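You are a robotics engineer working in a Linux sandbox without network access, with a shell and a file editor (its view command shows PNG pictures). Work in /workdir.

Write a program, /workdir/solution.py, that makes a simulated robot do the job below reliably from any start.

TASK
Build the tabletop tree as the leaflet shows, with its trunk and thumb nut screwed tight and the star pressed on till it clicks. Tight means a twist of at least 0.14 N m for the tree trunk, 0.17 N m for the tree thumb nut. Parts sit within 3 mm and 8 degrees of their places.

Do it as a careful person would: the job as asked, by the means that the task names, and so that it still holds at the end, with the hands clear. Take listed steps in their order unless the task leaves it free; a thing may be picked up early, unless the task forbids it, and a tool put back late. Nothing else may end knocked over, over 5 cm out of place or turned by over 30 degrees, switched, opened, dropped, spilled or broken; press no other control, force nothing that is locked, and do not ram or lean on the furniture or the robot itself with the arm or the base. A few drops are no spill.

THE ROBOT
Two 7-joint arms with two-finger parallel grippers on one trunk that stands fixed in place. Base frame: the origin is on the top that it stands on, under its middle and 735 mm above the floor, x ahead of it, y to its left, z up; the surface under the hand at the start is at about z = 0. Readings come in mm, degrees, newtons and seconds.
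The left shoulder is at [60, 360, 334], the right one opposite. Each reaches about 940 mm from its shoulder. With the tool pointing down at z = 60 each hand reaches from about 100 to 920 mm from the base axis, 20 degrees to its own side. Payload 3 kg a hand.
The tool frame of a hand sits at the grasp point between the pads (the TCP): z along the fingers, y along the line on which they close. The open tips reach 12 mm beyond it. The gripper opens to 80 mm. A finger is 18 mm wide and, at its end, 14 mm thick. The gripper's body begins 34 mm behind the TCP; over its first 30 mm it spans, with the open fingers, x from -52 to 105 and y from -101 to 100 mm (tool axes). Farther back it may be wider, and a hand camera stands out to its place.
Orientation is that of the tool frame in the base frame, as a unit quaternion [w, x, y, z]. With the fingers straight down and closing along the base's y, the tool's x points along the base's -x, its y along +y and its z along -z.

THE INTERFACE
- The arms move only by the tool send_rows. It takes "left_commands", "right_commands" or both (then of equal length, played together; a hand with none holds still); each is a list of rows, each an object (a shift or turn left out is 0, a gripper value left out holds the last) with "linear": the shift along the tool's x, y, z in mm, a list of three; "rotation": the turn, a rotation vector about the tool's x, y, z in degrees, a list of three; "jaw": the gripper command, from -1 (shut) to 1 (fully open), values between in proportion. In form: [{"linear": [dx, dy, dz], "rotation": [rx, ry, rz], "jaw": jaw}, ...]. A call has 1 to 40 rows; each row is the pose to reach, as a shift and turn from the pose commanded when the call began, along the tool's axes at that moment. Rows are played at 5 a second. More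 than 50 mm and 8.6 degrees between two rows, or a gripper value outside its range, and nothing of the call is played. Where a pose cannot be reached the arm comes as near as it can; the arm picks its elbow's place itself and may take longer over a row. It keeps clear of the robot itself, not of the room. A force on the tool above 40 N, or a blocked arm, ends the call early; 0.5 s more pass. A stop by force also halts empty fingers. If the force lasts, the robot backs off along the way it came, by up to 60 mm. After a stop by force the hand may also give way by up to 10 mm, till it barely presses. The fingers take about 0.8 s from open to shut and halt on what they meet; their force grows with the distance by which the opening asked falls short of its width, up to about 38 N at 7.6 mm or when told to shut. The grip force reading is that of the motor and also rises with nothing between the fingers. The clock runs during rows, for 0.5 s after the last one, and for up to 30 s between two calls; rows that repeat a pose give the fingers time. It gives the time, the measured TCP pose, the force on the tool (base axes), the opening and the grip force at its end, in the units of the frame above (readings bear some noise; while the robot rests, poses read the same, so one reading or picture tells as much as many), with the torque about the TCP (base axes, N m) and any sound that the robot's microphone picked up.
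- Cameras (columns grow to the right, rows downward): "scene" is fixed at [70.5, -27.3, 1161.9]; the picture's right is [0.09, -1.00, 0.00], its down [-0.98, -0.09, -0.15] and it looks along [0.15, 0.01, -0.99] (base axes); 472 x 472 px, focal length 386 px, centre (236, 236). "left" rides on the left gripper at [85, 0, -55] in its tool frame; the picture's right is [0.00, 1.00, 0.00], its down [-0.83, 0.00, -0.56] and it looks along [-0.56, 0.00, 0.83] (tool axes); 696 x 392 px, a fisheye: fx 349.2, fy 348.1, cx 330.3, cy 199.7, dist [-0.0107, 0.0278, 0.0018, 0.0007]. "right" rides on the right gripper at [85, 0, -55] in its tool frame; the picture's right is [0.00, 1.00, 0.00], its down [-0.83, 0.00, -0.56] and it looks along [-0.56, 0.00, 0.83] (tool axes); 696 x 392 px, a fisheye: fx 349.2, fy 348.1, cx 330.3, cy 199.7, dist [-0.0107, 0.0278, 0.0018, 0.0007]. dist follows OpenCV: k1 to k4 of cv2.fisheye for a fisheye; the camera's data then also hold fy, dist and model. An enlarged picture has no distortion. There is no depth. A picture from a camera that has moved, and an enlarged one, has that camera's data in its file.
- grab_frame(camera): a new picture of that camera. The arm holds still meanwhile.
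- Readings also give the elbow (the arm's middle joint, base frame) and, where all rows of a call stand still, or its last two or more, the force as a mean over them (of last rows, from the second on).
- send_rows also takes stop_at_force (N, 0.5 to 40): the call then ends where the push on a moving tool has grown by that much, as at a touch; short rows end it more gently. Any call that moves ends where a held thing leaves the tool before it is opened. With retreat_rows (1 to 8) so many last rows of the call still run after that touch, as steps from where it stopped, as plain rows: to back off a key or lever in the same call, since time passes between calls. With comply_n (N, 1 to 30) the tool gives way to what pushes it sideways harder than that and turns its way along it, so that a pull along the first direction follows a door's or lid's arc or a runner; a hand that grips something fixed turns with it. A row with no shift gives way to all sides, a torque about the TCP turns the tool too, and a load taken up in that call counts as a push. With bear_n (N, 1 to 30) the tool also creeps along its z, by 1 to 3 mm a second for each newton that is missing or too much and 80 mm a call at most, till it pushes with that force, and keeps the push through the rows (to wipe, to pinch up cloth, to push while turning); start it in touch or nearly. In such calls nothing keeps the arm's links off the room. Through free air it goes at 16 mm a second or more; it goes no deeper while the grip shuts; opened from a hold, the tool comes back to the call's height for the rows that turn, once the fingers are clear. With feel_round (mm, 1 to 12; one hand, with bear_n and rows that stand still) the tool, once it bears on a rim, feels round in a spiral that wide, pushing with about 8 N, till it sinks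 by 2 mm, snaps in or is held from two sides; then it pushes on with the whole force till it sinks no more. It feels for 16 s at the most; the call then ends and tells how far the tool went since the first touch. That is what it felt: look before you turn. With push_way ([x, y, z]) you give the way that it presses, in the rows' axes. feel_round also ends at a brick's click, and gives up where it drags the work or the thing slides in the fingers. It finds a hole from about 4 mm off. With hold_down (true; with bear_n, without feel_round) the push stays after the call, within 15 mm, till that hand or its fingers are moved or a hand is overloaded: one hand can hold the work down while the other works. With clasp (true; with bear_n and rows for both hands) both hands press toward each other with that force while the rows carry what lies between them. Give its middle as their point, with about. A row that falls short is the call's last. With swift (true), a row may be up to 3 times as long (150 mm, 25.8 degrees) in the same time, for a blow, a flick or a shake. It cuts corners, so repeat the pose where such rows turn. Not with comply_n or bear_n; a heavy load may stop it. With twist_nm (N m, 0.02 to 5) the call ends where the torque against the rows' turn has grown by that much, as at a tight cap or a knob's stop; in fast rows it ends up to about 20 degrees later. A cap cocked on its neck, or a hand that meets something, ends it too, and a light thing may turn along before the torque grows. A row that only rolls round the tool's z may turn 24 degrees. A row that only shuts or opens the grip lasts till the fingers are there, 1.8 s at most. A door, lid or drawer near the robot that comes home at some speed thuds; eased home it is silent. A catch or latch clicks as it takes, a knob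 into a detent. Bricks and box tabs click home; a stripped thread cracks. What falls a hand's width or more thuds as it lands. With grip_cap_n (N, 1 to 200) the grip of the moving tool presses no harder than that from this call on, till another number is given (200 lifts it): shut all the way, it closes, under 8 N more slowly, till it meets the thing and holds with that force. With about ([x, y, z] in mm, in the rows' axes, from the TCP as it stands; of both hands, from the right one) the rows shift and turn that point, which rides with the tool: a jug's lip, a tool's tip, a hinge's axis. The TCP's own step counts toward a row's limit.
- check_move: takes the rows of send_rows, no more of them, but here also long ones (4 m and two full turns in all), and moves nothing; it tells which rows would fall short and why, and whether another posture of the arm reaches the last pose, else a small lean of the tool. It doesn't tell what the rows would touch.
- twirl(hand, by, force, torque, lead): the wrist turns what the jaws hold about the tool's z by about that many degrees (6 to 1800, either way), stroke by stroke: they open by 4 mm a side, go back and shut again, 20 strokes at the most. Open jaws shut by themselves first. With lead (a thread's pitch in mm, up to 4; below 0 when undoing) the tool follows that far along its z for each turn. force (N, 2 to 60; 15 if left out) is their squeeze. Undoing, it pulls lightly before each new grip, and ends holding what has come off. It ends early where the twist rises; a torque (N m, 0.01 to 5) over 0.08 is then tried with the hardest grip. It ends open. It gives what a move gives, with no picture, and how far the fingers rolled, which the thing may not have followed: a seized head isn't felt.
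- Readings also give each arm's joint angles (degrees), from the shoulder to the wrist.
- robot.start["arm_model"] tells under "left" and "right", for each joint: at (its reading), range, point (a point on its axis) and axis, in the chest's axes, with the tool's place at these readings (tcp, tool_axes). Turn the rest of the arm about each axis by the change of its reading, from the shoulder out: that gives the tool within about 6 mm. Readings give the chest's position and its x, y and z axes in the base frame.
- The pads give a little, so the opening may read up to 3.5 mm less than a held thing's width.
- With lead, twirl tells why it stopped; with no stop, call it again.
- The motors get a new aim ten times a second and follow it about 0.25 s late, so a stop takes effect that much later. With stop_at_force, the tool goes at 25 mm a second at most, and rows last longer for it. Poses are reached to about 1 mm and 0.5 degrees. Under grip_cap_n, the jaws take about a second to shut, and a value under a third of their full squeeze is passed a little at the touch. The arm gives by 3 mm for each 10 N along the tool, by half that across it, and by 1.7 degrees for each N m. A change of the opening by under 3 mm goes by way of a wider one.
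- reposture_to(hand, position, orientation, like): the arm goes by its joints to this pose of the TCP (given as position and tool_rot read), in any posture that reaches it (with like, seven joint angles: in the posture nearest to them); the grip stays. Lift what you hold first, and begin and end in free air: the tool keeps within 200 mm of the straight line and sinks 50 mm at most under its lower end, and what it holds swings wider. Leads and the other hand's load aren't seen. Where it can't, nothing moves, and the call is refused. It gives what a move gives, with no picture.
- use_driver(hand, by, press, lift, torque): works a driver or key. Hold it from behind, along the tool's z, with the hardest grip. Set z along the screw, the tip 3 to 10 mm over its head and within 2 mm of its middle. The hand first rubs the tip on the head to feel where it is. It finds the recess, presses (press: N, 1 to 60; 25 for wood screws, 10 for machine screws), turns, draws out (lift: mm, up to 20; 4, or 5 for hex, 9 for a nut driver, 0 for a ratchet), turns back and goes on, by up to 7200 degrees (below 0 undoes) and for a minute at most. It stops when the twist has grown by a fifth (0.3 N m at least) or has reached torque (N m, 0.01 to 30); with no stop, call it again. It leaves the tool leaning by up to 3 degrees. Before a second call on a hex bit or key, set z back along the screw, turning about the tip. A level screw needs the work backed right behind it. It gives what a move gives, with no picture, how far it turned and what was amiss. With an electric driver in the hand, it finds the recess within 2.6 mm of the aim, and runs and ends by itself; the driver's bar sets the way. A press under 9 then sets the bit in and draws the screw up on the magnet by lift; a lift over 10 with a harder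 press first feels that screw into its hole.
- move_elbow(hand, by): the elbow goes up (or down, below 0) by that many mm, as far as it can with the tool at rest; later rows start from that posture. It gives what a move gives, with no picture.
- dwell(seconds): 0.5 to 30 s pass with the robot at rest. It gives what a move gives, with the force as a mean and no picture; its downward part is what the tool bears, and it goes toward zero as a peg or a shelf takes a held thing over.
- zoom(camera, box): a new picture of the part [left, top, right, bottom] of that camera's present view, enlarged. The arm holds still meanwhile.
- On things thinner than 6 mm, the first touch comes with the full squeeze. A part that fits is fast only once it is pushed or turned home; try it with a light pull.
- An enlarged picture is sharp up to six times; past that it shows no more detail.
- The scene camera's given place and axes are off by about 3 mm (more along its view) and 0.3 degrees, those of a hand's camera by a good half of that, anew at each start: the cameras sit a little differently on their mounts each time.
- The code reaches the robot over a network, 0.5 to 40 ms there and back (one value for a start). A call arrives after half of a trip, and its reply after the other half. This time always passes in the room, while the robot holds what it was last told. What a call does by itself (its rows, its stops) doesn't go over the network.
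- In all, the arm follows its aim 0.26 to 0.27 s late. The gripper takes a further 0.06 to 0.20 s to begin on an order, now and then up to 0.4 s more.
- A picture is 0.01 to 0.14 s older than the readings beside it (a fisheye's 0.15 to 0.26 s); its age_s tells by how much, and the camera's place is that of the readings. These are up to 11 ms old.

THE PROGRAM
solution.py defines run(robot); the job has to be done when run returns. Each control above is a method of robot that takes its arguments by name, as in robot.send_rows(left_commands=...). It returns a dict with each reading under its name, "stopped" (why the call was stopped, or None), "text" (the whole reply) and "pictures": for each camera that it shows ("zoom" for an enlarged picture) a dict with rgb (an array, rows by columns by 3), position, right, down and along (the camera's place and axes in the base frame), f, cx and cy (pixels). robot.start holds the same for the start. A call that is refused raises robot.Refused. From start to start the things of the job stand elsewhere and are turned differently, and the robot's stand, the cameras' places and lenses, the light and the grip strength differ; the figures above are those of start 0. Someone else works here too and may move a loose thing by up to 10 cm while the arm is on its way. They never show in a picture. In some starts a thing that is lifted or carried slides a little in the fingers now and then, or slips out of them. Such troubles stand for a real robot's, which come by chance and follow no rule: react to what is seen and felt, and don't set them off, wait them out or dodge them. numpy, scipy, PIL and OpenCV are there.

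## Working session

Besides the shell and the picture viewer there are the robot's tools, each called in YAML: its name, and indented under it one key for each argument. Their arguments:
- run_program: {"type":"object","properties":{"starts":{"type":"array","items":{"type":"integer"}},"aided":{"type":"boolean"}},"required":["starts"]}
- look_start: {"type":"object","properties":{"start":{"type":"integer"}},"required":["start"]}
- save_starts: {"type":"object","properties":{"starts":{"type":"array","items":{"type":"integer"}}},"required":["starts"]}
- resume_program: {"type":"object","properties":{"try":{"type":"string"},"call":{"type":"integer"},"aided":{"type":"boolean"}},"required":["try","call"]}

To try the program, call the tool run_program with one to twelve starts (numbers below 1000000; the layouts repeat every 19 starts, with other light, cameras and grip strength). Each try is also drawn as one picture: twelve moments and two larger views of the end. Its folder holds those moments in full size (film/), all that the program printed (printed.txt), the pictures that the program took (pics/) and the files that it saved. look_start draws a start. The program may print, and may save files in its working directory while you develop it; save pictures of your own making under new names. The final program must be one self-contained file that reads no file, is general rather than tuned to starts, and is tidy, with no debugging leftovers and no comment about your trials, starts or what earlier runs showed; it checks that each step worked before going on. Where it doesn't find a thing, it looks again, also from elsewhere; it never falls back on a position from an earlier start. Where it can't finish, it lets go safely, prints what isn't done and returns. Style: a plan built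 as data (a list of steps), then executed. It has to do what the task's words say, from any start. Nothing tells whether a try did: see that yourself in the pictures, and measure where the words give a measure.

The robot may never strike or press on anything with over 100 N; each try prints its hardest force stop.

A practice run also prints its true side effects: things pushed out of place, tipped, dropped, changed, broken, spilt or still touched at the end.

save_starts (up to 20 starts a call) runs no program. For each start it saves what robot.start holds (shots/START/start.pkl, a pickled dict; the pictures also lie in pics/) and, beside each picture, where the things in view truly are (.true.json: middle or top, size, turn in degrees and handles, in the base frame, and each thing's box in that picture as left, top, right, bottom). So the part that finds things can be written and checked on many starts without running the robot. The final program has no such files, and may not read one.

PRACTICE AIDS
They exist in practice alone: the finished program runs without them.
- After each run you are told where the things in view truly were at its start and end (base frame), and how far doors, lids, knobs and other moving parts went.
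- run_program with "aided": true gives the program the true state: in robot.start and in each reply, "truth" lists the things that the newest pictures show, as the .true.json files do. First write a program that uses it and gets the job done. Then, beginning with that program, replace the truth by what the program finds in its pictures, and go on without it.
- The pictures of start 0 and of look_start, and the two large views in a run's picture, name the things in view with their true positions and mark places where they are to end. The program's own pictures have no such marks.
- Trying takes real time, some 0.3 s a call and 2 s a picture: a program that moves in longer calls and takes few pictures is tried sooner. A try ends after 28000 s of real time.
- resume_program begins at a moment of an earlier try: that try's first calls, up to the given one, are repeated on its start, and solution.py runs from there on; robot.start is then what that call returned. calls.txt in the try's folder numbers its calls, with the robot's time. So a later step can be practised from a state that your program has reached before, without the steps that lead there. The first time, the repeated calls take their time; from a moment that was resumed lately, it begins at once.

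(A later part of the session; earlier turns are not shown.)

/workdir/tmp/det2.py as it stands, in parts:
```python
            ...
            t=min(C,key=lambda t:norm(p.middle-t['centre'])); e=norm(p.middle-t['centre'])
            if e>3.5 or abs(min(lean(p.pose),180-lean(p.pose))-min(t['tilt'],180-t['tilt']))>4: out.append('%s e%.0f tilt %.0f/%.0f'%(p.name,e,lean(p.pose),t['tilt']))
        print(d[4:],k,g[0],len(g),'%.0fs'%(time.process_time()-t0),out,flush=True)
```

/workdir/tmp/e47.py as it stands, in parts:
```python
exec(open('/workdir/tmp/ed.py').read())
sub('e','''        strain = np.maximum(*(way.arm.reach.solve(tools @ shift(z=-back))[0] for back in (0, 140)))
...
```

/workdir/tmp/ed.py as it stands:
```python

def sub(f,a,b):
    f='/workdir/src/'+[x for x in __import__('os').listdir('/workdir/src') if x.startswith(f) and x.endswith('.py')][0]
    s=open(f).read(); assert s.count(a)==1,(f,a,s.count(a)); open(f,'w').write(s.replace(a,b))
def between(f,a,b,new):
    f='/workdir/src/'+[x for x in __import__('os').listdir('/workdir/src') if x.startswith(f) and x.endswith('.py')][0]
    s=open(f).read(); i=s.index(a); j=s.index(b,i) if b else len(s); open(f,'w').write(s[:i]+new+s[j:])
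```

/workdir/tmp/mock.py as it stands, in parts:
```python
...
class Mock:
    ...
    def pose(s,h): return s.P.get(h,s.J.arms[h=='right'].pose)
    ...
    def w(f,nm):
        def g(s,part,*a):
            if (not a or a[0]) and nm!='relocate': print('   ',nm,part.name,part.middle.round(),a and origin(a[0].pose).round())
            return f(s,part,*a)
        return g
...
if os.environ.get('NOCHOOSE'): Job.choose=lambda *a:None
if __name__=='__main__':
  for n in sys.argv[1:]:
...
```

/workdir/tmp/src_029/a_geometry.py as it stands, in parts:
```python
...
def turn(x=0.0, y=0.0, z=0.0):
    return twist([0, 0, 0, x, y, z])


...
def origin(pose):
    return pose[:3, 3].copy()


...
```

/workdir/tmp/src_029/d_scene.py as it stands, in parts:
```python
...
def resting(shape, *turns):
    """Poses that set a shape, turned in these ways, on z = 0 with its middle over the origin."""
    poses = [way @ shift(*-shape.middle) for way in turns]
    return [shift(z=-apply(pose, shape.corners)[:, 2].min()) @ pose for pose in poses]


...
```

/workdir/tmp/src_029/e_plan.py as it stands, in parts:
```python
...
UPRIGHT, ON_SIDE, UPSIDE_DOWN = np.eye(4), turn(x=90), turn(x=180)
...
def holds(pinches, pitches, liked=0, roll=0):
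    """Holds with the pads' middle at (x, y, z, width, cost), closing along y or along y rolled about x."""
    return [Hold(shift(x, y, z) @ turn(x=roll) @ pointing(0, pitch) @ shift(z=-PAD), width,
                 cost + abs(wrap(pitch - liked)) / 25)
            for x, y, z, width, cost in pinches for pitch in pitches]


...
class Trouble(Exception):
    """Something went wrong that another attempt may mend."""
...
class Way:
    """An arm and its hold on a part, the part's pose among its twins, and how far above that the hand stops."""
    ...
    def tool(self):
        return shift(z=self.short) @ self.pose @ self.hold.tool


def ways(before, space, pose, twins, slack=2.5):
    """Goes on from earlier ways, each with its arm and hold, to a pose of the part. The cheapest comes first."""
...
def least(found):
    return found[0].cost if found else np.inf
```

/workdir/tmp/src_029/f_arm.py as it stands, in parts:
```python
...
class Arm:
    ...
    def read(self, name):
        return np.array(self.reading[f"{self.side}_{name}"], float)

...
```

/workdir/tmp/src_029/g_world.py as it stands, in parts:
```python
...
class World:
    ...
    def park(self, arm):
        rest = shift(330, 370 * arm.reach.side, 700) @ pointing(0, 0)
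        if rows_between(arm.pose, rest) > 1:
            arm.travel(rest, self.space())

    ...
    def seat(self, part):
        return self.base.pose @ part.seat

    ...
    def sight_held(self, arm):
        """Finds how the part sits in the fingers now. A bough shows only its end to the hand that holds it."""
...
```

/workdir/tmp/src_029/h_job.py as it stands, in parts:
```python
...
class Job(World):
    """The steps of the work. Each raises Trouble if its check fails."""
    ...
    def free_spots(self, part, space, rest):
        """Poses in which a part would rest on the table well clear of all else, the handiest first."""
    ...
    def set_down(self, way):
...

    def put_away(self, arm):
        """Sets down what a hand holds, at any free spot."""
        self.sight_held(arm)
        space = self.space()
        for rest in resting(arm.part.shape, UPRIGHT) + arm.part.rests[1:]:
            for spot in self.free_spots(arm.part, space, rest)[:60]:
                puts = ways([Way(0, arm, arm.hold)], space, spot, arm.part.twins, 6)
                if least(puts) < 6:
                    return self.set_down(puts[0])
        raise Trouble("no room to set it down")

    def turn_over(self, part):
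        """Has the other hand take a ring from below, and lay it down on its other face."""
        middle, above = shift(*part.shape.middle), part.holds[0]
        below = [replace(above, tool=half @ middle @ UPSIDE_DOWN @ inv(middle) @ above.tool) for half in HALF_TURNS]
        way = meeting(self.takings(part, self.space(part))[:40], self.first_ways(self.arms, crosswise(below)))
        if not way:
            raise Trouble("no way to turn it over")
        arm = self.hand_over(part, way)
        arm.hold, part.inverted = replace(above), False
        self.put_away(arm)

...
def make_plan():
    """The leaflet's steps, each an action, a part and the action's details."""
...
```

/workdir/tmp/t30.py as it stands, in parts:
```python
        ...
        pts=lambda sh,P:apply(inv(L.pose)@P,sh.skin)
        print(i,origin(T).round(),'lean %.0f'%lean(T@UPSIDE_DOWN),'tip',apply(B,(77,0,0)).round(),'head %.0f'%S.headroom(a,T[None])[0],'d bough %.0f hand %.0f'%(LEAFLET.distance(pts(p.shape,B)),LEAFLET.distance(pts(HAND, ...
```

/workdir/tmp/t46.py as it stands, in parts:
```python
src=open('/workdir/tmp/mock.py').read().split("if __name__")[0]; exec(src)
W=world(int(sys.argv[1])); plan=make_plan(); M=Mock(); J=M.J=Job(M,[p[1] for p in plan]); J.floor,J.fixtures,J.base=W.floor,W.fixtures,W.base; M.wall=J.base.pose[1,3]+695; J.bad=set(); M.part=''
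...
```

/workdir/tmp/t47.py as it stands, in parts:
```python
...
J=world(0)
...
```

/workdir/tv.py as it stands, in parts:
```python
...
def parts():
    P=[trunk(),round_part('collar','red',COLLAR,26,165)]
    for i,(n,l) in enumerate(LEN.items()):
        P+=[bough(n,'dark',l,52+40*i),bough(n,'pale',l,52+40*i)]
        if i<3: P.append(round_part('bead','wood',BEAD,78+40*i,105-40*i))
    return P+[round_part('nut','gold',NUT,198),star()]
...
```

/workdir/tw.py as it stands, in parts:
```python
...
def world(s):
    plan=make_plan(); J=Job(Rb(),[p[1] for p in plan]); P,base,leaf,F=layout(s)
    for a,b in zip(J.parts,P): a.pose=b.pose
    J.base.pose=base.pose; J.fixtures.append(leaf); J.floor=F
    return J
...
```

run_program:
  starts: [308,309,310,311,312,313,314,315]

```text
start 308: the program ran to its end; ended at 1801 s after 1045 calls; force stops 0; side effects: none; picture: runs/029_start308/film.png
truly, at the start (base frame, mm): tree collar middle [490.0, 70.0, 19.0], turned -90.0 degrees; longest dark bough middle [348.0, 244.0, 22.0], turned 105.0 degrees; longest pale bough middle [506.0, -416.0, 22.0], turned 9.0 degrees; wooden bead middle [410.0, 125.0, 16.0], turned -60.0 degrees; long dark bough middle [181.0, 48.0, 22.0], turned 90.0 degrees; long pale bough middle [303.0, -403.0, 22.0], turned -100.0 degrees; wooden bead middle [223.0, 184.0, 16.0], turned 180.0 degrees; short dark bough middle [515.0, 252.0, 22.0], turned 159.0 degrees; short pale bough middle [350.0, -325.0, 22.0], turned -90.0 degrees; wooden bead middle [336.0, 108.0, 16.0], turned -14.0 degrees; shortest dark bough middle [288.0, 245.0, 22.0], turned -102.0 degrees; shortest pale bough middle [367.0, -202.0, 22.0], turned 31.0 degrees; tree trunk middle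 [490.0, -190.0, 108.0], turned -90.0 degrees; tree thumb nut middle [215.0, -326.0, 14.0], turned 26.0 degrees; tree star middle [220.0, -240.0, 45.0], turned -90.0 degrees; leaflet middle [634.0, -60.0, 142.0], turned -90.0 degrees
truly, at the end (base frame, mm): tree collar middle [369.0, -60.0, 45.0], turned -72.0 degrees; longest dark bough middle [370.0, -60.0, 76.0], turned 90.0 degrees; longest pale bough middle [370.0, -61.0, 76.0], turned 0.0 degrees; wooden bead middle [370.0, -60.0, 136.0], turned -31.0 degrees; long dark bough middle [371.0, -61.0, 116.0], turned -88.0 degrees; long pale bough middle [371.0, -61.0, 116.0], turned 3.0 degrees; wooden bead middle [371.0, -60.0, 96.0], turned 139.0 degrees; short dark bough middle [370.0, -60.0, 156.0], turned -91.0 degrees; short pale bough middle [370.0, -60.0, 156.0], turned -1.0 degrees; wooden bead middle [370.0, -60.0, 176.0], turned -42.0 degrees; shortest dark bough middle [370.0, -60.0, 196.0], turned -91.0 degrees; shortest pale bough middle [371.0, -60.0, 196.0], turned -1.0 degrees; tree trunk middle [370.0, -60.0, 134.0], turned 21.0 degrees; tree thumb nut middle [370.0, -60.0, 214.0], turned 166.0 degrees; tree star middle [370.0, -60.0, 250.0], turned -90.0 degrees
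short dark bough: it sits badly in the fingers
short dark bough: the short dark bough has left the fingers
short dark bough: the fingers shut to 0.0 mm, not on 14 mm
short dark bough: it sits badly in the fingers
The tree is built.

start 309: the program ran to its end; ended at 1616 s after 963 calls; force stops 0; side effects: none; picture: runs/029_start309/film.png
truly, at the start (base frame, mm): tree collar middle [402.0, 162.0, 19.0], turned 4.0 degrees; longest dark bough middle [213.0, 362.0, 22.0], turned 121.0 degrees; longest pale bough middle [489.0, -210.0, 22.0], turned -180.0 degrees; wooden bead middle [246.0, 111.0, 16.0], turned 41.0 degrees; long dark bough middle [328.0, 401.0, 22.0], turned 81.0 degrees; long pale bough middle [304.0, -134.0, 22.0], turned 102.0 degrees; wooden bead middle [404.0, 296.0, 16.0], turned 35.0 degrees; short dark bough middle [468.0, 351.0, 22.0], turned 165.0 degrees; short pale bough middle [134.0, -23.0, 19.0], turned -133.0 degrees; wooden bead middle [181.0, 150.0, 16.0], turned 149.0 degrees; shortest dark bough middle [303.0, 176.0, 22.0], turned 4.0 degrees; shortest pale bough middle [483.0, -262.0, 22.0], turned -25.0 degrees; tree trunk middle [490.0, -90.0, 108.0], turned -90.0 degrees; tree thumb nut middle [481.0, 103.0, 14.0], turned 56.0 degrees; tree star middle [220.0, -140.0, 45.0], turned -90.0 degrees; leaflet middle [634.0, 40.0, 142.0], turned -90.0 degrees
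truly, at the end (base frame, mm): tree collar middle [370.0, 40.0, 45.0], turned -136.0 degrees; longest dark bough middle [370.0, 40.0, 76.0], turned 91.0 degrees; longest pale bough middle [370.0, 40.0, 76.0], turned 0.0 degrees; wooden bead middle [371.0, 41.0, 176.0], turned -9.0 degrees; long dark bough middle [371.0, 40.0, 116.0], turned 90.0 degrees; long pale bough middle [371.0, 40.0, 116.0], turned -180.0 degrees; wooden bead middle [370.0, 41.0, 96.0], turned 39.0 degrees; short dark bough middle [371.0, 41.0, 156.0], turned 90.0 degrees; short pale bough middle [371.0, 41.0, 156.0], turned 0.0 degrees; wooden bead middle [370.0, 41.0, 136.0], turned -175.0 degrees; shortest dark bough middle [371.0, 41.0, 196.0], turned 89.0 degrees; shortest pale bough middle [371.0, 41.0, 196.0], turned 179.0 degrees; tree trunk middle [370.0, 40.0, 134.0], turned -10.0 degrees; tree thumb nut middle [370.0, 40.0, 214.0], turned 29.0 degrees; tree star middle [370.0, 40.0, 250.0], turned -90.0 degrees
thumb nut: the thumb nut has left the fingers
thumb nut: its thread does not catch
The tree is built.

start 310: the program ran to its end; ended at 1485 s after 847 calls; force stops 0; side effects: none; picture: runs/029_start310/film.png
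truly, at the start (base frame, mm): tree collar middle [255.0, 25.0, 19.0], turned 0.0 degrees; longest dark bough middle [336.0, 260.0, 22.0], turned -99.0 degrees; longest pale bough middle [396.0, -418.0, 22.0], turned -92.0 degrees; wooden bead middle [420.0, 165.0, 16.0], turned 176.0 degrees; long dark bough middle [290.0, 205.0, 22.0], turned -90.0 degrees; long pale bough middle [236.0, -353.0, 22.0], turned 39.0 degrees; wooden bead middle [161.0, -54.0, 16.0], turned -23.0 degrees; short dark bough middle [211.0, 170.0, 22.0], turned 51.0 degrees; short pale bough middle [413.0, -210.0, 22.0], turned 84.0 degrees; wooden bead middle [238.0, -53.0, 16.0], turned -74.0 degrees; shortest dark bough middle [224.0, 271.0, 22.0], turned 24.0 degrees; shortest pale bough middle [535.0, -392.0, 22.0], turned 60.0 degrees; tree trunk middle [490.0, -190.0, 108.0], turned -90.0 degrees; tree thumb nut middle [436.0, 102.0, 14.0], turned -128.0 degrees; tree star middle [220.0, -240.0, 45.0], turned -90.0 degrees; leaflet middle [634.0, -60.0, 142.0], turned -90.0 degrees
truly, at the end (base frame, mm): tree collar middle [370.0, -60.0, 45.0], turned -17.0 degrees; longest dark bough middle [371.0, -60.0, 76.0], turned 90.0 degrees; longest pale bough middle [371.0, -60.0, 76.0], turned 0.0 degrees; wooden bead middle [371.0, -60.0, 96.0], turned 151.0 degrees; long dark bough middle [370.0, -60.0, 116.0], turned -91.0 degrees; long pale bough middle [371.0, -60.0, 116.0], turned -1.0 degrees; short dark bough middle [371.0, -60.0, 156.0], turned 90.0 degrees; short pale bough middle [371.0, -60.0, 156.0], turned 0.0 degrees; wooden bead middle [371.0, -61.0, 176.0], turned -37.0 degrees; shortest dark bough middle [371.0, -60.0, 196.0], turned -91.0 degrees; shortest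 pale bough middle [371.0, -60.0, 196.0], turned 179.0 degrees; tree trunk middle [370.0, -60.0, 134.0], turned 38.0 degrees; tree thumb nut middle [370.0, -60.0, 214.0], turned -86.0 degrees; tree star middle [370.0, -60.0, 250.0], turned -90.0 degrees
The tree is built.

start 311: the program ran to its end; ended at 1792 s after 1081 calls; force stops 0; side effects: none; picture: runs/029_start311/film.png
truly, at the start (base frame, mm): tree collar middle [381.0, 28.0, 19.0], turned 173.0 degrees; longest dark bough middle [577.0, 172.0, 22.0], turned 161.0 degrees; longest pale bough middle [584.0, -443.0, 22.0], turned 92.0 degrees; wooden bead middle [307.0, -77.0, 16.0], turned 40.0 degrees; long dark bough middle [406.0, 242.0, 22.0], turned 52.0 degrees; long pale bough middle [273.0, -400.0, 22.0], turned 176.0 degrees; wooden bead middle [233.0, 133.0, 16.0], turned -123.0 degrees; short dark bough middle [241.0, 71.0, 22.0], turned 179.0 degrees; short pale bough middle [400.0, -375.0, 22.0], turned -90.0 degrees; wooden bead middle [283.0, -174.0, 16.0], turned 120.0 degrees; shortest dark bough middle [391.0, 124.0, 22.0], turned -58.0 degrees; shortest pale bough middle [516.0, -437.0, 22.0], turned 26.0 degrees; tree trunk middle [540.0, -240.0, 108.0], turned -90.0 degrees; tree thumb nut middle [235.0, -338.0, 14.0], turned -98.0 degrees; tree star middle [270.0, -290.0, 45.0], turned -90.0 degrees; leaflet middle [684.0, -110.0, 142.0], turned -90.0 degrees
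truly, at the end (base frame, mm): tree collar middle [422.0, -109.0, 45.0], turned 166.0 degrees; longest dark bough middle [421.0, -109.0, 76.0], turned -90.0 degrees; longest pale bough middle [421.0, -109.0, 76.0], turned 180.0 degrees; wooden bead middle [422.0, -109.0, 176.0], turned 33.0 degrees; long dark bough middle [422.0, -109.0, 116.0], turned 86.0 degrees; long pale bough middle [422.0, -109.0, 116.0], turned 177.0 degrees; short dark bough middle [422.0, -109.0, 156.0], turned 87.0 degrees; short pale bough middle [422.0, -109.0, 156.0], turned 177.0 degrees; wooden bead middle [421.0, -109.0, 136.0], turned -160.0 degrees; shortest dark bough middle [421.0, -109.0, 196.0], turned -93.0 degrees; shortest pale bough middle [421.0, -109.0, 196.0], turned -4.0 degrees; tree trunk middle [421.0, -109.0, 134.0], turned 23.0 degrees; tree thumb nut middle [421.0, -109.0, 214.0], turned -131.0 degrees; tree star middle [421.0, -109.0, 250.0], turned -90.0 degrees
long dark bough: reposture_to was refused: it found no way there; nothing moved
long pale bough: the long pale bough has left the fingers
bead: reposture_to was refused: it found no way there; nothing moved
thumb nut: the thumb nut has left the fingers
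thumb nut: its thread does not catch
The tree is built.

start 312: the program ran to its end; ended at 1815 s after 1097 calls; force stops 0; side effects: none; picture: runs/029_start312/film.png
truly, at the start (base frame, mm): tree collar middle [519.0, 127.0, 19.0], turned 178.0 degrees; longest dark bough middle [421.0, 354.0, 22.0], turned -141.0 degrees; longest pale bough middle [519.0, -362.0, 22.0], turned -160.0 degrees; wooden bead middle [214.0, -1.0, 16.0], turned -168.0 degrees; long dark bough middle [360.0, 181.0, 22.0], turned 97.0 degrees; long pale bough middle [357.0, -216.0, 22.0], turned -89.0 degrees; wooden bead middle [223.0, 73.0, 16.0], turned 40.0 degrees; short dark bough middle [590.0, 278.0, 22.0], turned 22.0 degrees; short pale bough middle [199.0, -148.0, 20.0], turned -126.0 degrees; wooden bead middle [295.0, 114.0, 16.0], turned -176.0 degrees; shortest dark bough middle [266.0, 302.0, 22.0], turned -44.0 degrees; shortest pale bough middle [233.0, -248.0, 22.0], turned 169.0 degrees; tree trunk middle [540.0, -140.0, 108.0], turned -90.0 degrees; tree thumb nut middle [528.0, -263.0, 14.0], turned 131.0 degrees; tree star middle [270.0, -190.0, 45.0], turned -90.0 degrees; leaflet middle [684.0, -10.0, 142.0], turned -90.0 degrees
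truly, at the end (base frame, mm): tree collar middle [422.0, -10.0, 45.0], turned 173.0 degrees; longest dark bough middle [422.0, -10.0, 76.0], turned -96.0 degrees; longest pale bough middle [422.0, -10.0, 76.0], turned -6.0 degrees; wooden bead middle [421.0, -9.0, 96.0], turned 162.0 degrees; long dark bough middle [421.0, -10.0, 116.0], turned 84.0 degrees; long pale bough middle [421.0, -10.0, 116.0], turned 174.0 degrees; wooden bead middle [422.0, -10.0, 136.0], turned 22.0 degrees; short dark bough middle [421.0, -9.0, 156.0], turned 84.0 degrees; short pale bough middle [421.0, -9.0, 156.0], turned 174.0 degrees; wooden bead middle [421.0, -9.0, 176.0], turned -125.0 degrees; shortest dark bough middle [421.0, -10.0, 196.0], turned -96.0 degrees; shortest pale bough middle [421.0, -10.0, 196.0], turned 174.0 degrees; tree trunk middle [421.0, -9.0, 134.0], turned 10.0 degrees; tree thumb nut middle [421.0, -9.0, 214.0], turned -145.0 degrees; tree star middle [421.0, -9.0, 250.0], turned -90.0 degrees
long dark bough: the long dark bough has left the fingers
short dark bough: the short dark bough has left the fingers
short dark bough: the right arm was stopped: stopped (right hand): the held thing left the tool; the commanded pose is now the measured one
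shortest dark bough: the shortest dark bough has left the fingers
shortest dark bough: the shortest dark bough is not where it was
The tree is built.

start 313: the program ran to its end; ended at 942 s after 564 calls; force stops 0; side effects: tree pale1 is still touched; picture: runs/029_start313/film.png
truly, at the start (base frame, mm): tree collar middle [478.0, 161.0, 19.0], turned -18.0 degrees; longest dark bough middle [216.0, -20.0, 22.0], turned -178.0 degrees; longest pale bough middle [391.0, -357.0, 22.0], turned -154.0 degrees; wooden bead middle [233.0, 69.0, 16.0], turned -52.0 degrees; long dark bough middle [350.0, 84.0, 22.0], turned -103.0 degrees; long pale bough middle [181.0, -260.0, 19.0], turned 49.0 degrees; wooden bead middle [550.0, 78.0, 16.0], turned -64.0 degrees; short dark bough middle [567.0, 224.0, 22.0], turned -69.0 degrees; short pale bough middle [564.0, -438.0, 22.0], turned -35.0 degrees; wooden bead middle [400.0, -245.0, 16.0], turned -68.0 degrees; shortest dark bough middle [463.0, 237.0, 22.0], turned 147.0 degrees; shortest pale bough middle [311.0, -232.0, 22.0], turned 88.0 degrees; tree trunk middle [540.0, -240.0, 108.0], turned -90.0 degrees; tree thumb nut middle [212.0, -122.0, 14.0], turned 18.0 degrees; tree star middle [270.0, -290.0, 45.0], turned -90.0 degrees; leaflet middle [684.0, -110.0, 142.0], turned -90.0 degrees
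truly, at the end (base frame, mm): tree collar middle [421.0, -111.0, 45.0], turned -16.0 degrees; longest dark bough middle [422.0, -111.0, 76.0], turned -90.0 degrees; longest pale bough middle [422.0, -111.0, 76.0], turned 180.0 degrees; wooden bead middle [233.0, 69.0, 16.0], turned -52.0 degrees; long dark bough middle [421.0, -110.0, 116.0], turned -90.0 degrees; wooden bead middle [550.0, 78.0, 16.0], turned -64.0 degrees; short dark bough middle [567.0, 224.0, 22.0], turned -69.0 degrees; short pale bough middle [564.0, -438.0, 22.0], turned -35.0 degrees; wooden bead middle [421.0, -111.0, 96.0], turned -49.0 degrees; shortest dark bough middle [463.0, 237.0, 22.0], turned 147.0 degrees; shortest pale bough middle [301.0, 210.0, 22.0], turned 0.0 degrees; tree trunk middle [421.0, -111.0, 134.0], turned 22.0 degrees; tree thumb nut middle [212.0, -122.0, 14.0], turned 18.0 degrees; tree star middle [270.0, -290.0, 45.0], turned -90.0 degrees
bead: the bead has left the fingers
long pale bough: it sits badly in the fingers
long pale bough: no room to set it down
long pale bough: it sits badly in the fingers
long pale bough: no room to set it down
long pale bough: no room to set it down
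long pale bough: no room to set it down
long pale bough: no room to set it down
long pale bough: no room to set it down
Not done: long pale bough, bead, short dark bough, short pale bough, bead, shortest dark bough, shortest pale bough, thumb nut, star

start 314: the program ran to its end; ended at 1435 s after 809 calls; force stops 0; side effects: none; picture: runs/029_start314/film.png
truly, at the start (base frame, mm): tree collar middle [540.0, 20.0, 19.0], turned -90.0 degrees; longest dark bough middle [588.0, 220.0, 22.0], turned -67.0 degrees; longest pale bough middle [431.0, -469.0, 22.0], turned -90.0 degrees; wooden bead middle [483.0, -3.0, 16.0], turned 55.0 degrees; long dark bough middle [343.0, 231.0, 22.0], turned -106.0 degrees; long pale bough middle [231.0, -236.0, 22.0], turned 4.0 degrees; wooden bead middle [212.0, 129.0, 16.0], turned 178.0 degrees; short dark bough middle [371.0, 26.0, 22.0], turned -5.0 degrees; short pale bough middle [392.0, -346.0, 22.0], turned 8.0 degrees; wooden bead middle [247.0, -79.0, 16.0], turned -73.0 degrees; shortest dark bough middle [490.0, 105.0, 22.0], turned -54.0 degrees; shortest pale bough middle [490.0, -322.0, 22.0], turned 93.0 degrees; tree trunk middle [540.0, -240.0, 108.0], turned -90.0 degrees; tree thumb nut middle [431.0, -282.0, 14.0], turned 118.0 degrees; tree star middle [270.0, -290.0, 45.0], turned -90.0 degrees; leaflet middle [684.0, -110.0, 142.0], turned -90.0 degrees
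truly, at the end (base frame, mm): tree collar middle [421.0, -110.0, 45.0], turned -111.0 degrees; longest dark bough middle [421.0, -110.0, 76.0], turned -90.0 degrees; longest pale bough middle [421.0, -110.0, 76.0], turned 0.0 degrees; wooden bead middle [421.0, -110.0, 176.0], turned 116.0 degrees; long dark bough middle [421.0, -110.0, 116.0], turned -91.0 degrees; long pale bough middle [421.0, -110.0, 116.0], turned -1.0 degrees; short dark bough middle [421.0, -110.0, 156.0], turned -91.0 degrees; short pale bough middle [421.0, -110.0, 156.0], turned -1.0 degrees; shortest dark bough middle [421.0, -110.0, 196.0], turned -92.0 degrees; shortest pale bough middle [421.0, -111.0, 196.0], turned 178.0 degrees; tree trunk middle [420.0, -110.0, 134.0], turned 5.0 degrees; tree thumb nut middle [420.0, -110.0, 214.0], turned 177.0 degrees; tree star middle [420.0, -110.0, 250.0], turned -90.0 degrees
long pale bough: no room for the hand
The tree is built.

start 315: the program ran to its end; ended at 1541 s after 852 calls; force stops 0; side effects: none; picture: runs/029_start315/film.png
truly, at the start (base frame, mm): tree collar middle [282.0, 117.0, 19.0], turned 134.0 degrees; longest dark bough middle [563.0, 240.0, 22.0], turned 37.0 degrees; longest pale bough middle [443.0, -423.0, 22.0], turned -98.0 degrees; wooden bead middle [227.0, -36.0, 16.0], turned 2.0 degrees; long dark bough middle [278.0, 271.0, 22.0], turned 28.0 degrees; long pale bough middle [229.0, -71.0, 22.0], turned 0.0 degrees; wooden bead middle [538.0, -123.0, 16.0], turned -143.0 degrees; short dark bough middle [428.0, 182.0, 22.0], turned 90.0 degrees; short pale bough middle [321.0, -372.0, 22.0], turned 100.0 degrees; wooden bead middle [311.0, 196.0, 16.0], turned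 -72.0 degrees; shortest dark bough middle [460.0, 205.0, 22.0], turned -90.0 degrees; shortest pale bough middle [541.0, -306.0, 22.0], turned -166.0 degrees; tree trunk middle [540.0, -190.0, 108.0], turned -90.0 degrees; tree thumb nut middle [383.0, -383.0, 14.0], turned 164.0 degrees; tree star middle [270.0, -240.0, 45.0], turned -90.0 degrees; leaflet middle [684.0, -60.0, 142.0], turned -90.0 degrees
truly, at the end (base frame, mm): tree collar middle [423.0, -59.0, 45.0], turned 85.0 degrees; longest dark bough middle [423.0, -58.0, 76.0], turned 91.0 degrees; longest pale bough middle [423.0, -58.0, 76.0], turned 0.0 degrees; wooden bead middle [423.0, -58.0, 96.0], turned 10.0 degrees; long dark bough middle [423.0, -59.0, 116.0], turned -90.0 degrees; long pale bough middle [423.0, -59.0, 116.0], turned 180.0 degrees; wooden bead middle [422.0, -58.0, 176.0], turned -1.0 degrees; short dark bough middle [423.0, -58.0, 156.0], turned 90.0 degrees; short pale bough middle [423.0, -58.0, 156.0], turned 180.0 degrees; wooden bead middle [422.0, -58.0, 136.0], turned -107.0 degrees; shortest dark bough middle [422.0, -58.0, 196.0], turned -91.0 degrees; shortest pale bough middle [423.0, -58.0, 196.0], turned 179.0 degrees; tree trunk middle [423.0, -59.0, 134.0], turned 160.0 degrees; tree thumb nut middle [423.0, -59.0, 214.0], turned -99.0 degrees; tree star middle [423.0, -59.0, 250.0], turned -90.0 degrees
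The tree is built.
```

```bash
cd /workdir; d=runs/029_start313; ls $d | head; tail -60 $d/calls.txt | cut -c1-220; cat tmp/pv.py tmp/ends.py
```

```text
calls.txt
film
film.png
pics
printed.txt
solution.py
505 880.3 s zoom
506 882.5 s send_rows
507 884.5 s send_rows
508 886.9 s send_rows
509 887.8 s send_rows
510 889.0 s send_rows
511 891.3 s send_rows
512 892.8 s reposture_to
513 894.2 s reposture_to
514 896.3 s send_rows
515 897.4 s dwell
516 897.4 s zoom
517 899.6 s send_rows
518 901.7 s reposture_to
519 903.8 s send_rows
520 904.9 s dwell
521 904.9 s zoom
522 905.3 s zoom
523 905.4 s zoom
524 905.5 s zoom
525 905.9 s zoom
526 905.9 s zoom
527 906.0 s zoom
528 908.3 s send_rows
529 912.9 s reposture_to
530 913.8 s send_rows
531 914.9 s dwell
532 914.9 s zoom
533 915.0 s zoom
534 917.1 s reposture_to
535 918.1 s dwell
536 918.2 s zoom
537 918.2 s zoom
538 920.3 s reposture_to
539 923.1 s reposture_to
540 924.9 s send_rows
541 925.9 s dwell
542 925.9 s zoom
543 926.0 s zoom
544 928.1 s reposture_to
545 929.1 s send_rows
546 930.1 s dwell
547 930.1 s zoom
548 930.2 s zoom
549 933.6 s reposture_to
550 934.5 s send_rows
551 935.7 s dwell
552 935.8 s zoom
553 936.8 s dwell
554 936.8 s zoom
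555 937.8 s zoom
556 937.9 s zoom
557 938.9 s zoom
558 938.9 s zoom
559 940.0 s zoom
560 940.0 s zoom
561 941.0 s zoom
562 941.0 s zoom
563 942.1 s zoom
564 942.1 s zoom
"""pv.py size RUN calls(a:b)... -> tmp/m.png"""
import sys,cv2,numpy as np,glob,json,os
n=int(sys.argv[1]); d=glob.glob('/workdir/runs/*%s*'%sys.argv[2])[0]; ims=[]
L=[l.split() for l in open(d+'/calls.txt')]
Z=dict(zip([int(l[0]) for l in L if l[3]=='zoom'],sorted(glob.glob(d+'/pics/*_zoom.png'),key=lambda f:int(os.path.basename(f).split('_')[0]))))
ids=[]
for a in sys.argv[3:]:
    if ':' in a: lo,hi=map(int,a.split(':')); ids+=[i for i in range(lo,hi+1) if i in Z]
    else: ids.append(int(a))
for i in ids:
    im=cv2.imread(Z[i]); j=json.load(open(Z[i][:-3]+'json'))
    s=n/max(im.shape[:2]); im=cv2.resize(im,None,fx=s,fy=s,interpolation=cv2.INTER_AREA); o=np.zeros((n,n,3),np.uint8); o[:im.shape[0],:im.shape[1]]=im[:n,:n]
    cv2.putText(o,('%d %ss %s'%(i,L[i-1][1],np.round(j['position']).astype(int).tolist())) if n>200 else str(i),(2,n-6),0,0.42,(0,255,255),1,cv2.LINE_AA); ims.append(o)
c=1400//n
while len(ims)%c: ims.append(0*ims[0])
cv2.imwrite('/workdir/tmp/m.png',np.vstack([np.hstack(ims[i:i+c]) for i in range(0,len(ims),c)]))
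import sys,glob,cv2,numpy as np
ims=[]
for d in sorted(sum((glob.glob('/workdir/runs/%s*'%a) for a in sys.argv[2:]),[])):
    F=sorted(glob.glob(d+'/film/*.png')); n=int(sys.argv[1])
    a,b=[cv2.resize(cv2.imread(f),(n,n),interpolation=cv2.INTER_AREA) for f in (F[0],F[-1])]
    cv2.putText(b,d.split('/')[-1],(2,n-6),0,0.45,(0,255,255),1,cv2.LINE_AA); ims.append(b)
c=1400//n
while len(ims)%c: ims.append(0*ims[0])
cv2.imwrite('/workdir/tmp/m.png',np.vstack([np.hstack(ims[i:i+c]) for i in range(0,len(ims),c)]))
```

View /workdir/runs/029_start313/film.png

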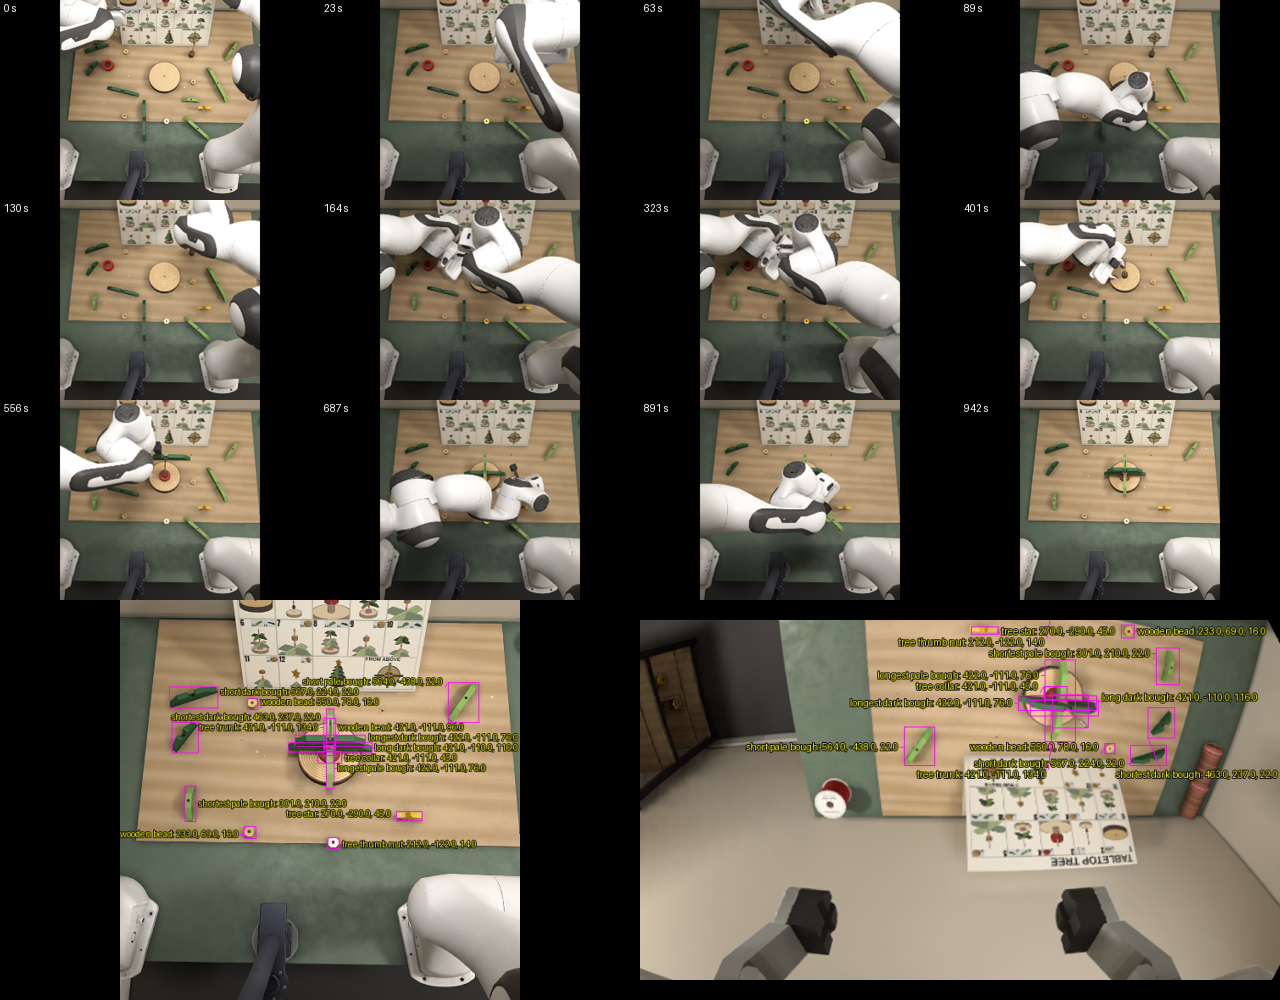

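```bash
cd /workdir; python3 tmp/pv.py 350 029_start313 495:522 553:556; sed -n 485,504p runs/029_start313/calls.txt | tr '\n' ';'
```

```text
485 851.8 s send_rows;486 854.4 s send_rows;487 855.4 s send_rows;488 860.7 s send_rows;489 862.3 s send_rows;490 863.5 s send_rows;491 865.8 s send_rows;492 866.8 s dwell;493 866.9 s zoom;494 868.3 s send_rows;495 869.3 s dwell;496 869.4 s zoom;497 871.6 s send_rows;498 873.4 s send_rows;499 875.2 s reposture_to;500 877.0 s send_rows;501 878.0 s dwell;502 878.0 s zoom;503 879.2 s send_rows;504 880.3 s dwell;
```

View /workdir/tmp/m.png

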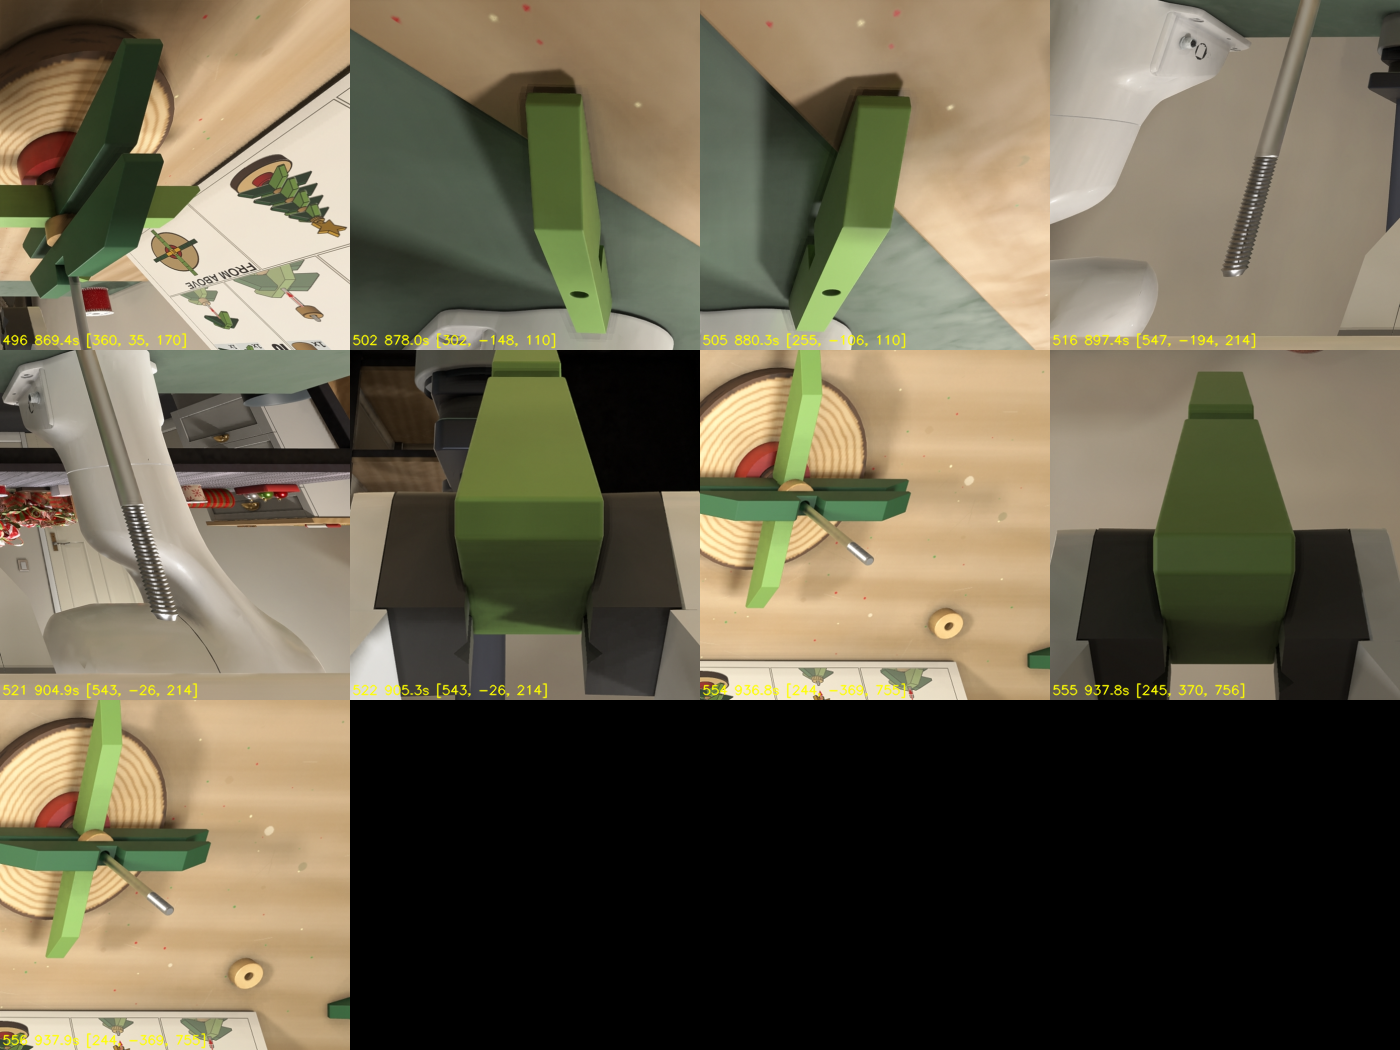

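```bash
cd /workdir; grep -n "def resting" -A8 src/*.py; cat > tmp/e48.py <<'EOF'
exec(open('/workdir/tmp/ed.py').read())
between('h','    def put_away(self, arm):','    def turn_over(self, part):','''    def put_away(self, arm):
        """Sets down what a hand holds at any free spot, one end first if it has pivoted too far to be set level."""
        self.sight_held(arm)
        space, part = self.space(), arm.part
        level = resting(part.shape, UPRIGHT) + part.rests[1:]
        slanted = resting(part.shape, *(turn(y=side * tilt) for tilt in (10, 20, 30, 45, 60, 90) for side in (-1, 1)))
        for rest in level + slanted:
            for spot in self.free_spots(part, space, rest)[:60]:
                puts = ways([Way(0, arm, arm.hold)], space, spot, part.twins, 6)
                if least(puts) < 6:
                    self.set_down(puts[0])
                    if any(rest is other for other in slanted):
                        part.pose = None
                    return
        raise Trouble("no room to set it down")

''')
EOF
python3 tmp/e48.py; cat > tmp/t48.py <<'EOF'
src=open('/workdir/tmp/mock.py').read().split("if __name__")[0]; exec(src)
W=world(9); plan=make_plan(); M=Mock(); J=M.J=Job(M,[p[1] for p in plan]); J.floor,J.fixtures,J.base=W.floor,W.fixtures,W.base; M.wall=J.base.pose[1,3]+695; J.bad=set(); M.part=''
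for a,b in zip(J.parts,W.parts): a.pose=b.pose
for p in J.parts[:6]: p.pose=J.seat(p); p.placed=True
for a in J.arms: J.park(a)
p=J.parts[6]; arm=J.arms[0]
sd=J.set_down
def s2(w):
    print('   tilt %.0f'%np.degrees(np.arcsin(w.pose[2,0])),'up %.2f'%w.pose[2,2],'tool',origin(w.tool).round(),'lean %.0f'%np.degrees(np.arccos(-w.tool[2,2])),'cost %.1f short %.1f'%(w.cost,w.short),end=' '); sd(w)
J.set_down=s2
for x,pitch in eval(sys.argv[1]):
    p.pose=None; arm.part=p; arm.hold=holds([(x,0,14.5,14,0)],[pitch])[0]; M.r['left_finger_gap']=14; arm.reading=M.r; t0=time.time(); print(x,pitch,end=' ')
    try: J.put_away(arm)
    except Trouble as t: print(t,end=' ')
    print('%.1fs'%(time.time()-t0),flush=True)
print({k:v[0] for k,v in M.worst.items()})
EOF
(timeout 100 python3 tmp/t48.py "[(-45,-45),(-45,-60),(-45,-75),(-45,-90),(-59,-110)]" > tmp/a.txt 2>&1 & timeout 100 python3 tmp/t48.py "[(-39,45),(-39,60),(-39,80),(39,60),(39,80),(39,110)]" > tmp/b.txt 2>&1; wait); cat tmp/a.txt tmp/b.txt
```

```text
src/d_scene.py:38:def resting(shape, *turns):
src/d_scene.py-39-    """Poses that set a shape, turned in these ways, on z = 0 with its middle over the origin."""
src/d_scene.py-40-    poses = [way @ shift(*-shape.middle) for way in turns]
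src/d_scene.py-41-    return [shift(z=-apply(pose, shape.corners)[:, 2].min()) @ pose for pose in poses]
src/d_scene.py-42-
src/d_scene.py-43-
src/d_scene.py-44-class Floor:
src/d_scene.py-45-    """The height of the table cell by cell: the mat, the board on it, and unknown things."""
src/d_scene.py-46-    STEP, CORNER, CELLS = 4, np.array([-40, -800]), (220, 400)
-45 -45    tilt -10 up 0.98 tool [367. 102.  47.] lean 35 cost 0.2 short 0.0 1.5s
-45 -60    tilt -20 up 0.94 tool [366. 101.  66.] lean 40 cost 0.2 short 0.0 1.5s
-45 -75    tilt -20 up 0.94 tool [366. 101.  66.] lean 55 cost 0.2 short 0.0 1.5s
-45 -90    tilt -30 up 0.87 tool [364.  99.  84.] lean 60 cost 0.2 short 0.0 2.1s
-59 -110    tilt -60 up 0.50 tool [365.  70. 136.] lean 50 cost 0.2 short 0.0 3.2s
{'limit': 26, 'q6': 39, 'wall': 106, '-sink': 0, '-bow': -30, '-air': 0, '-hit': 0, 'arms': 550, '-miss': 0}
-39 45    tilt 0 up 1.00 tool [298.  70.  25.] lean 45 cost 4.3 short 0.0 0.6s
-39 60    tilt 10 up 0.98 tool [309.  44.  32.] lean 50 cost 0.7 short 0.0 1.3s
-39 80    tilt 20 up 0.94 tool [310.  45.  37.] lean 60 cost 0.7 short 0.0 1.5s
39 60    tilt 10 up 0.98 tool [363.  98.  45.] lean 50 cost 0.1 short 0.0 1.0s
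39 80    tilt 20 up 0.94 tool [362.  97.  64.] lean 60 cost 0.1 short 0.0 1.6s
39 110    tilt 60 up 0.50 tool [355.  70. 119.] lean 50 cost 0.1 short 0.0 3.3s
{'limit': 26, 'q6': 49, 'wall': 101, '-sink': 0, '-bow': -126, '-air': 0, '-hit': 0, 'arms': 515, '-miss': 0}
```

```bash
cd /workdir; python3 tmp/ends.py 350 029_; ls runs/029_start312/film
```

```text
00_0s.png
01_38s.png
02_86s.png
03_189s.png
04_297s.png
05_417s.png
06_636s.png
07_874s.png
08_1076s.png
09_1259s.png
10_1548s.png
11_1815s.png
```

View /workdir/tmp/m.png

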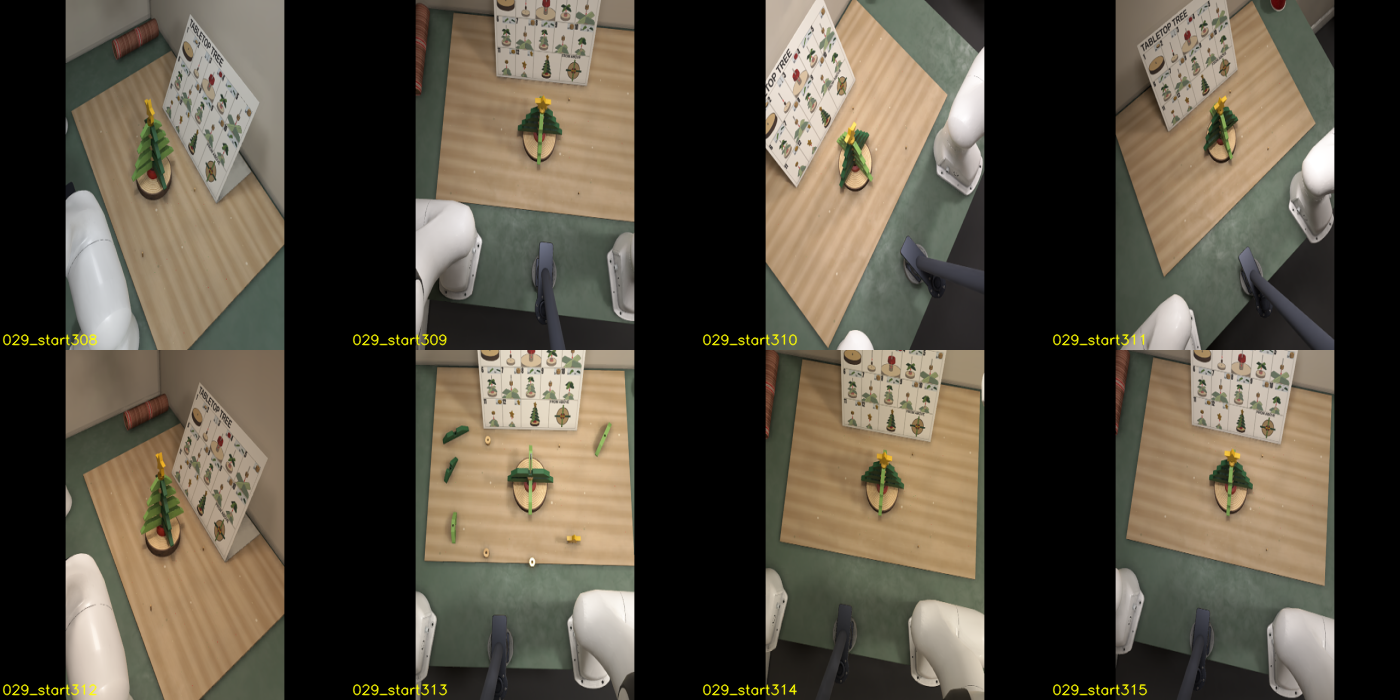

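```bash
cd /workdir; d=runs/029_start312; grep -n twirl $d/calls.txt | tr '\n' ';'; echo; n=$(grep twirl $d/calls.txt | tail -1 | cut -d' ' -f1); sed -n "$((n-2)),$((n+30))p" $d/calls.txt | tr '\n' ';'; python3 - <<'EOF'
import cv2,glob,numpy as np
F=sorted(glob.glob('/workdir/runs/029_start312/film/*.png'))
ims=[cv2.imread(F[i]) for i in (0,4,6,7,8,9,10,11)]
print([i.shape for i in ims])
ims=[cv2.resize(i,(350,350)) for i in ims]
cv2.imwrite('/workdir/tmp/m2.png',np.vstack([np.hstack(ims[:4]),np.hstack(ims[4:])]))
EOF
python3 tmp/pv.py 280 029_start312 $((n-110)):$((n+40))
```

```text
71:71 110.0 s twirl;75:75 136.2 s twirl;79:79 162.3 s twirl;83:83 188.7 s twirl;87:87 214.4 s twirl;91:91 240.2 s twirl;998:998 1541.7 s twirl;1002:1002 1568.6 s twirl;1006:1006 1595.3 s twirl;1010:1010 1621.6 s twirl;1014:1014 1649.2 s twirl;1018:1018 1675.6 s twirl;1022:1022 1714.5 s twirl;
1020 1681.5 s send_rows;1021 1682.5 s send_rows;1022 1714.5 s twirl;1023 1716.7 s send_rows;1024 1717.7 s send_rows;1025 1718.6 s send_rows;1026 1719.8 s send_rows;1027 1721.3 s send_rows;1028 1722.5 s send_rows;1029 1724.0 s send_rows;1030 1725.0 s send_rows;1031 1726.0 s send_rows;1032 1727.1 s send_rows;1033 1729.6 s reposture_to;1034 1731.9 s reposture_to;1035 1732.9 s send_rows;1036 1734.0 s send_rows;1037 1735.5 s send_rows;1038 1737.0 s reposture_to;1039 1738.6 s reposture_to;1040 1739.6 s send_rows;1041 1742.1 s reposture_to;1042 1744.4 s reposture_to;1043 1745.5 s dwell;1044 1745.5 s zoom;1045 1746.7 s send_rows;1046 1747.7 s dwell;1047 1747.8 s zoom;1048 1749.2 s send_rows;1049 1751.5 s reposture_to;1050 1753.8 s reposture_to;1051 1754.7 s send_rows;1052 1756.3 s send_rows;[(400, 640, 3), (400, 640, 3), (400, 640, 3), (400, 640, 3), (400, 640, 3), (400, 640, 3), (400, 640, 3), (400, 640, 3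)]
```

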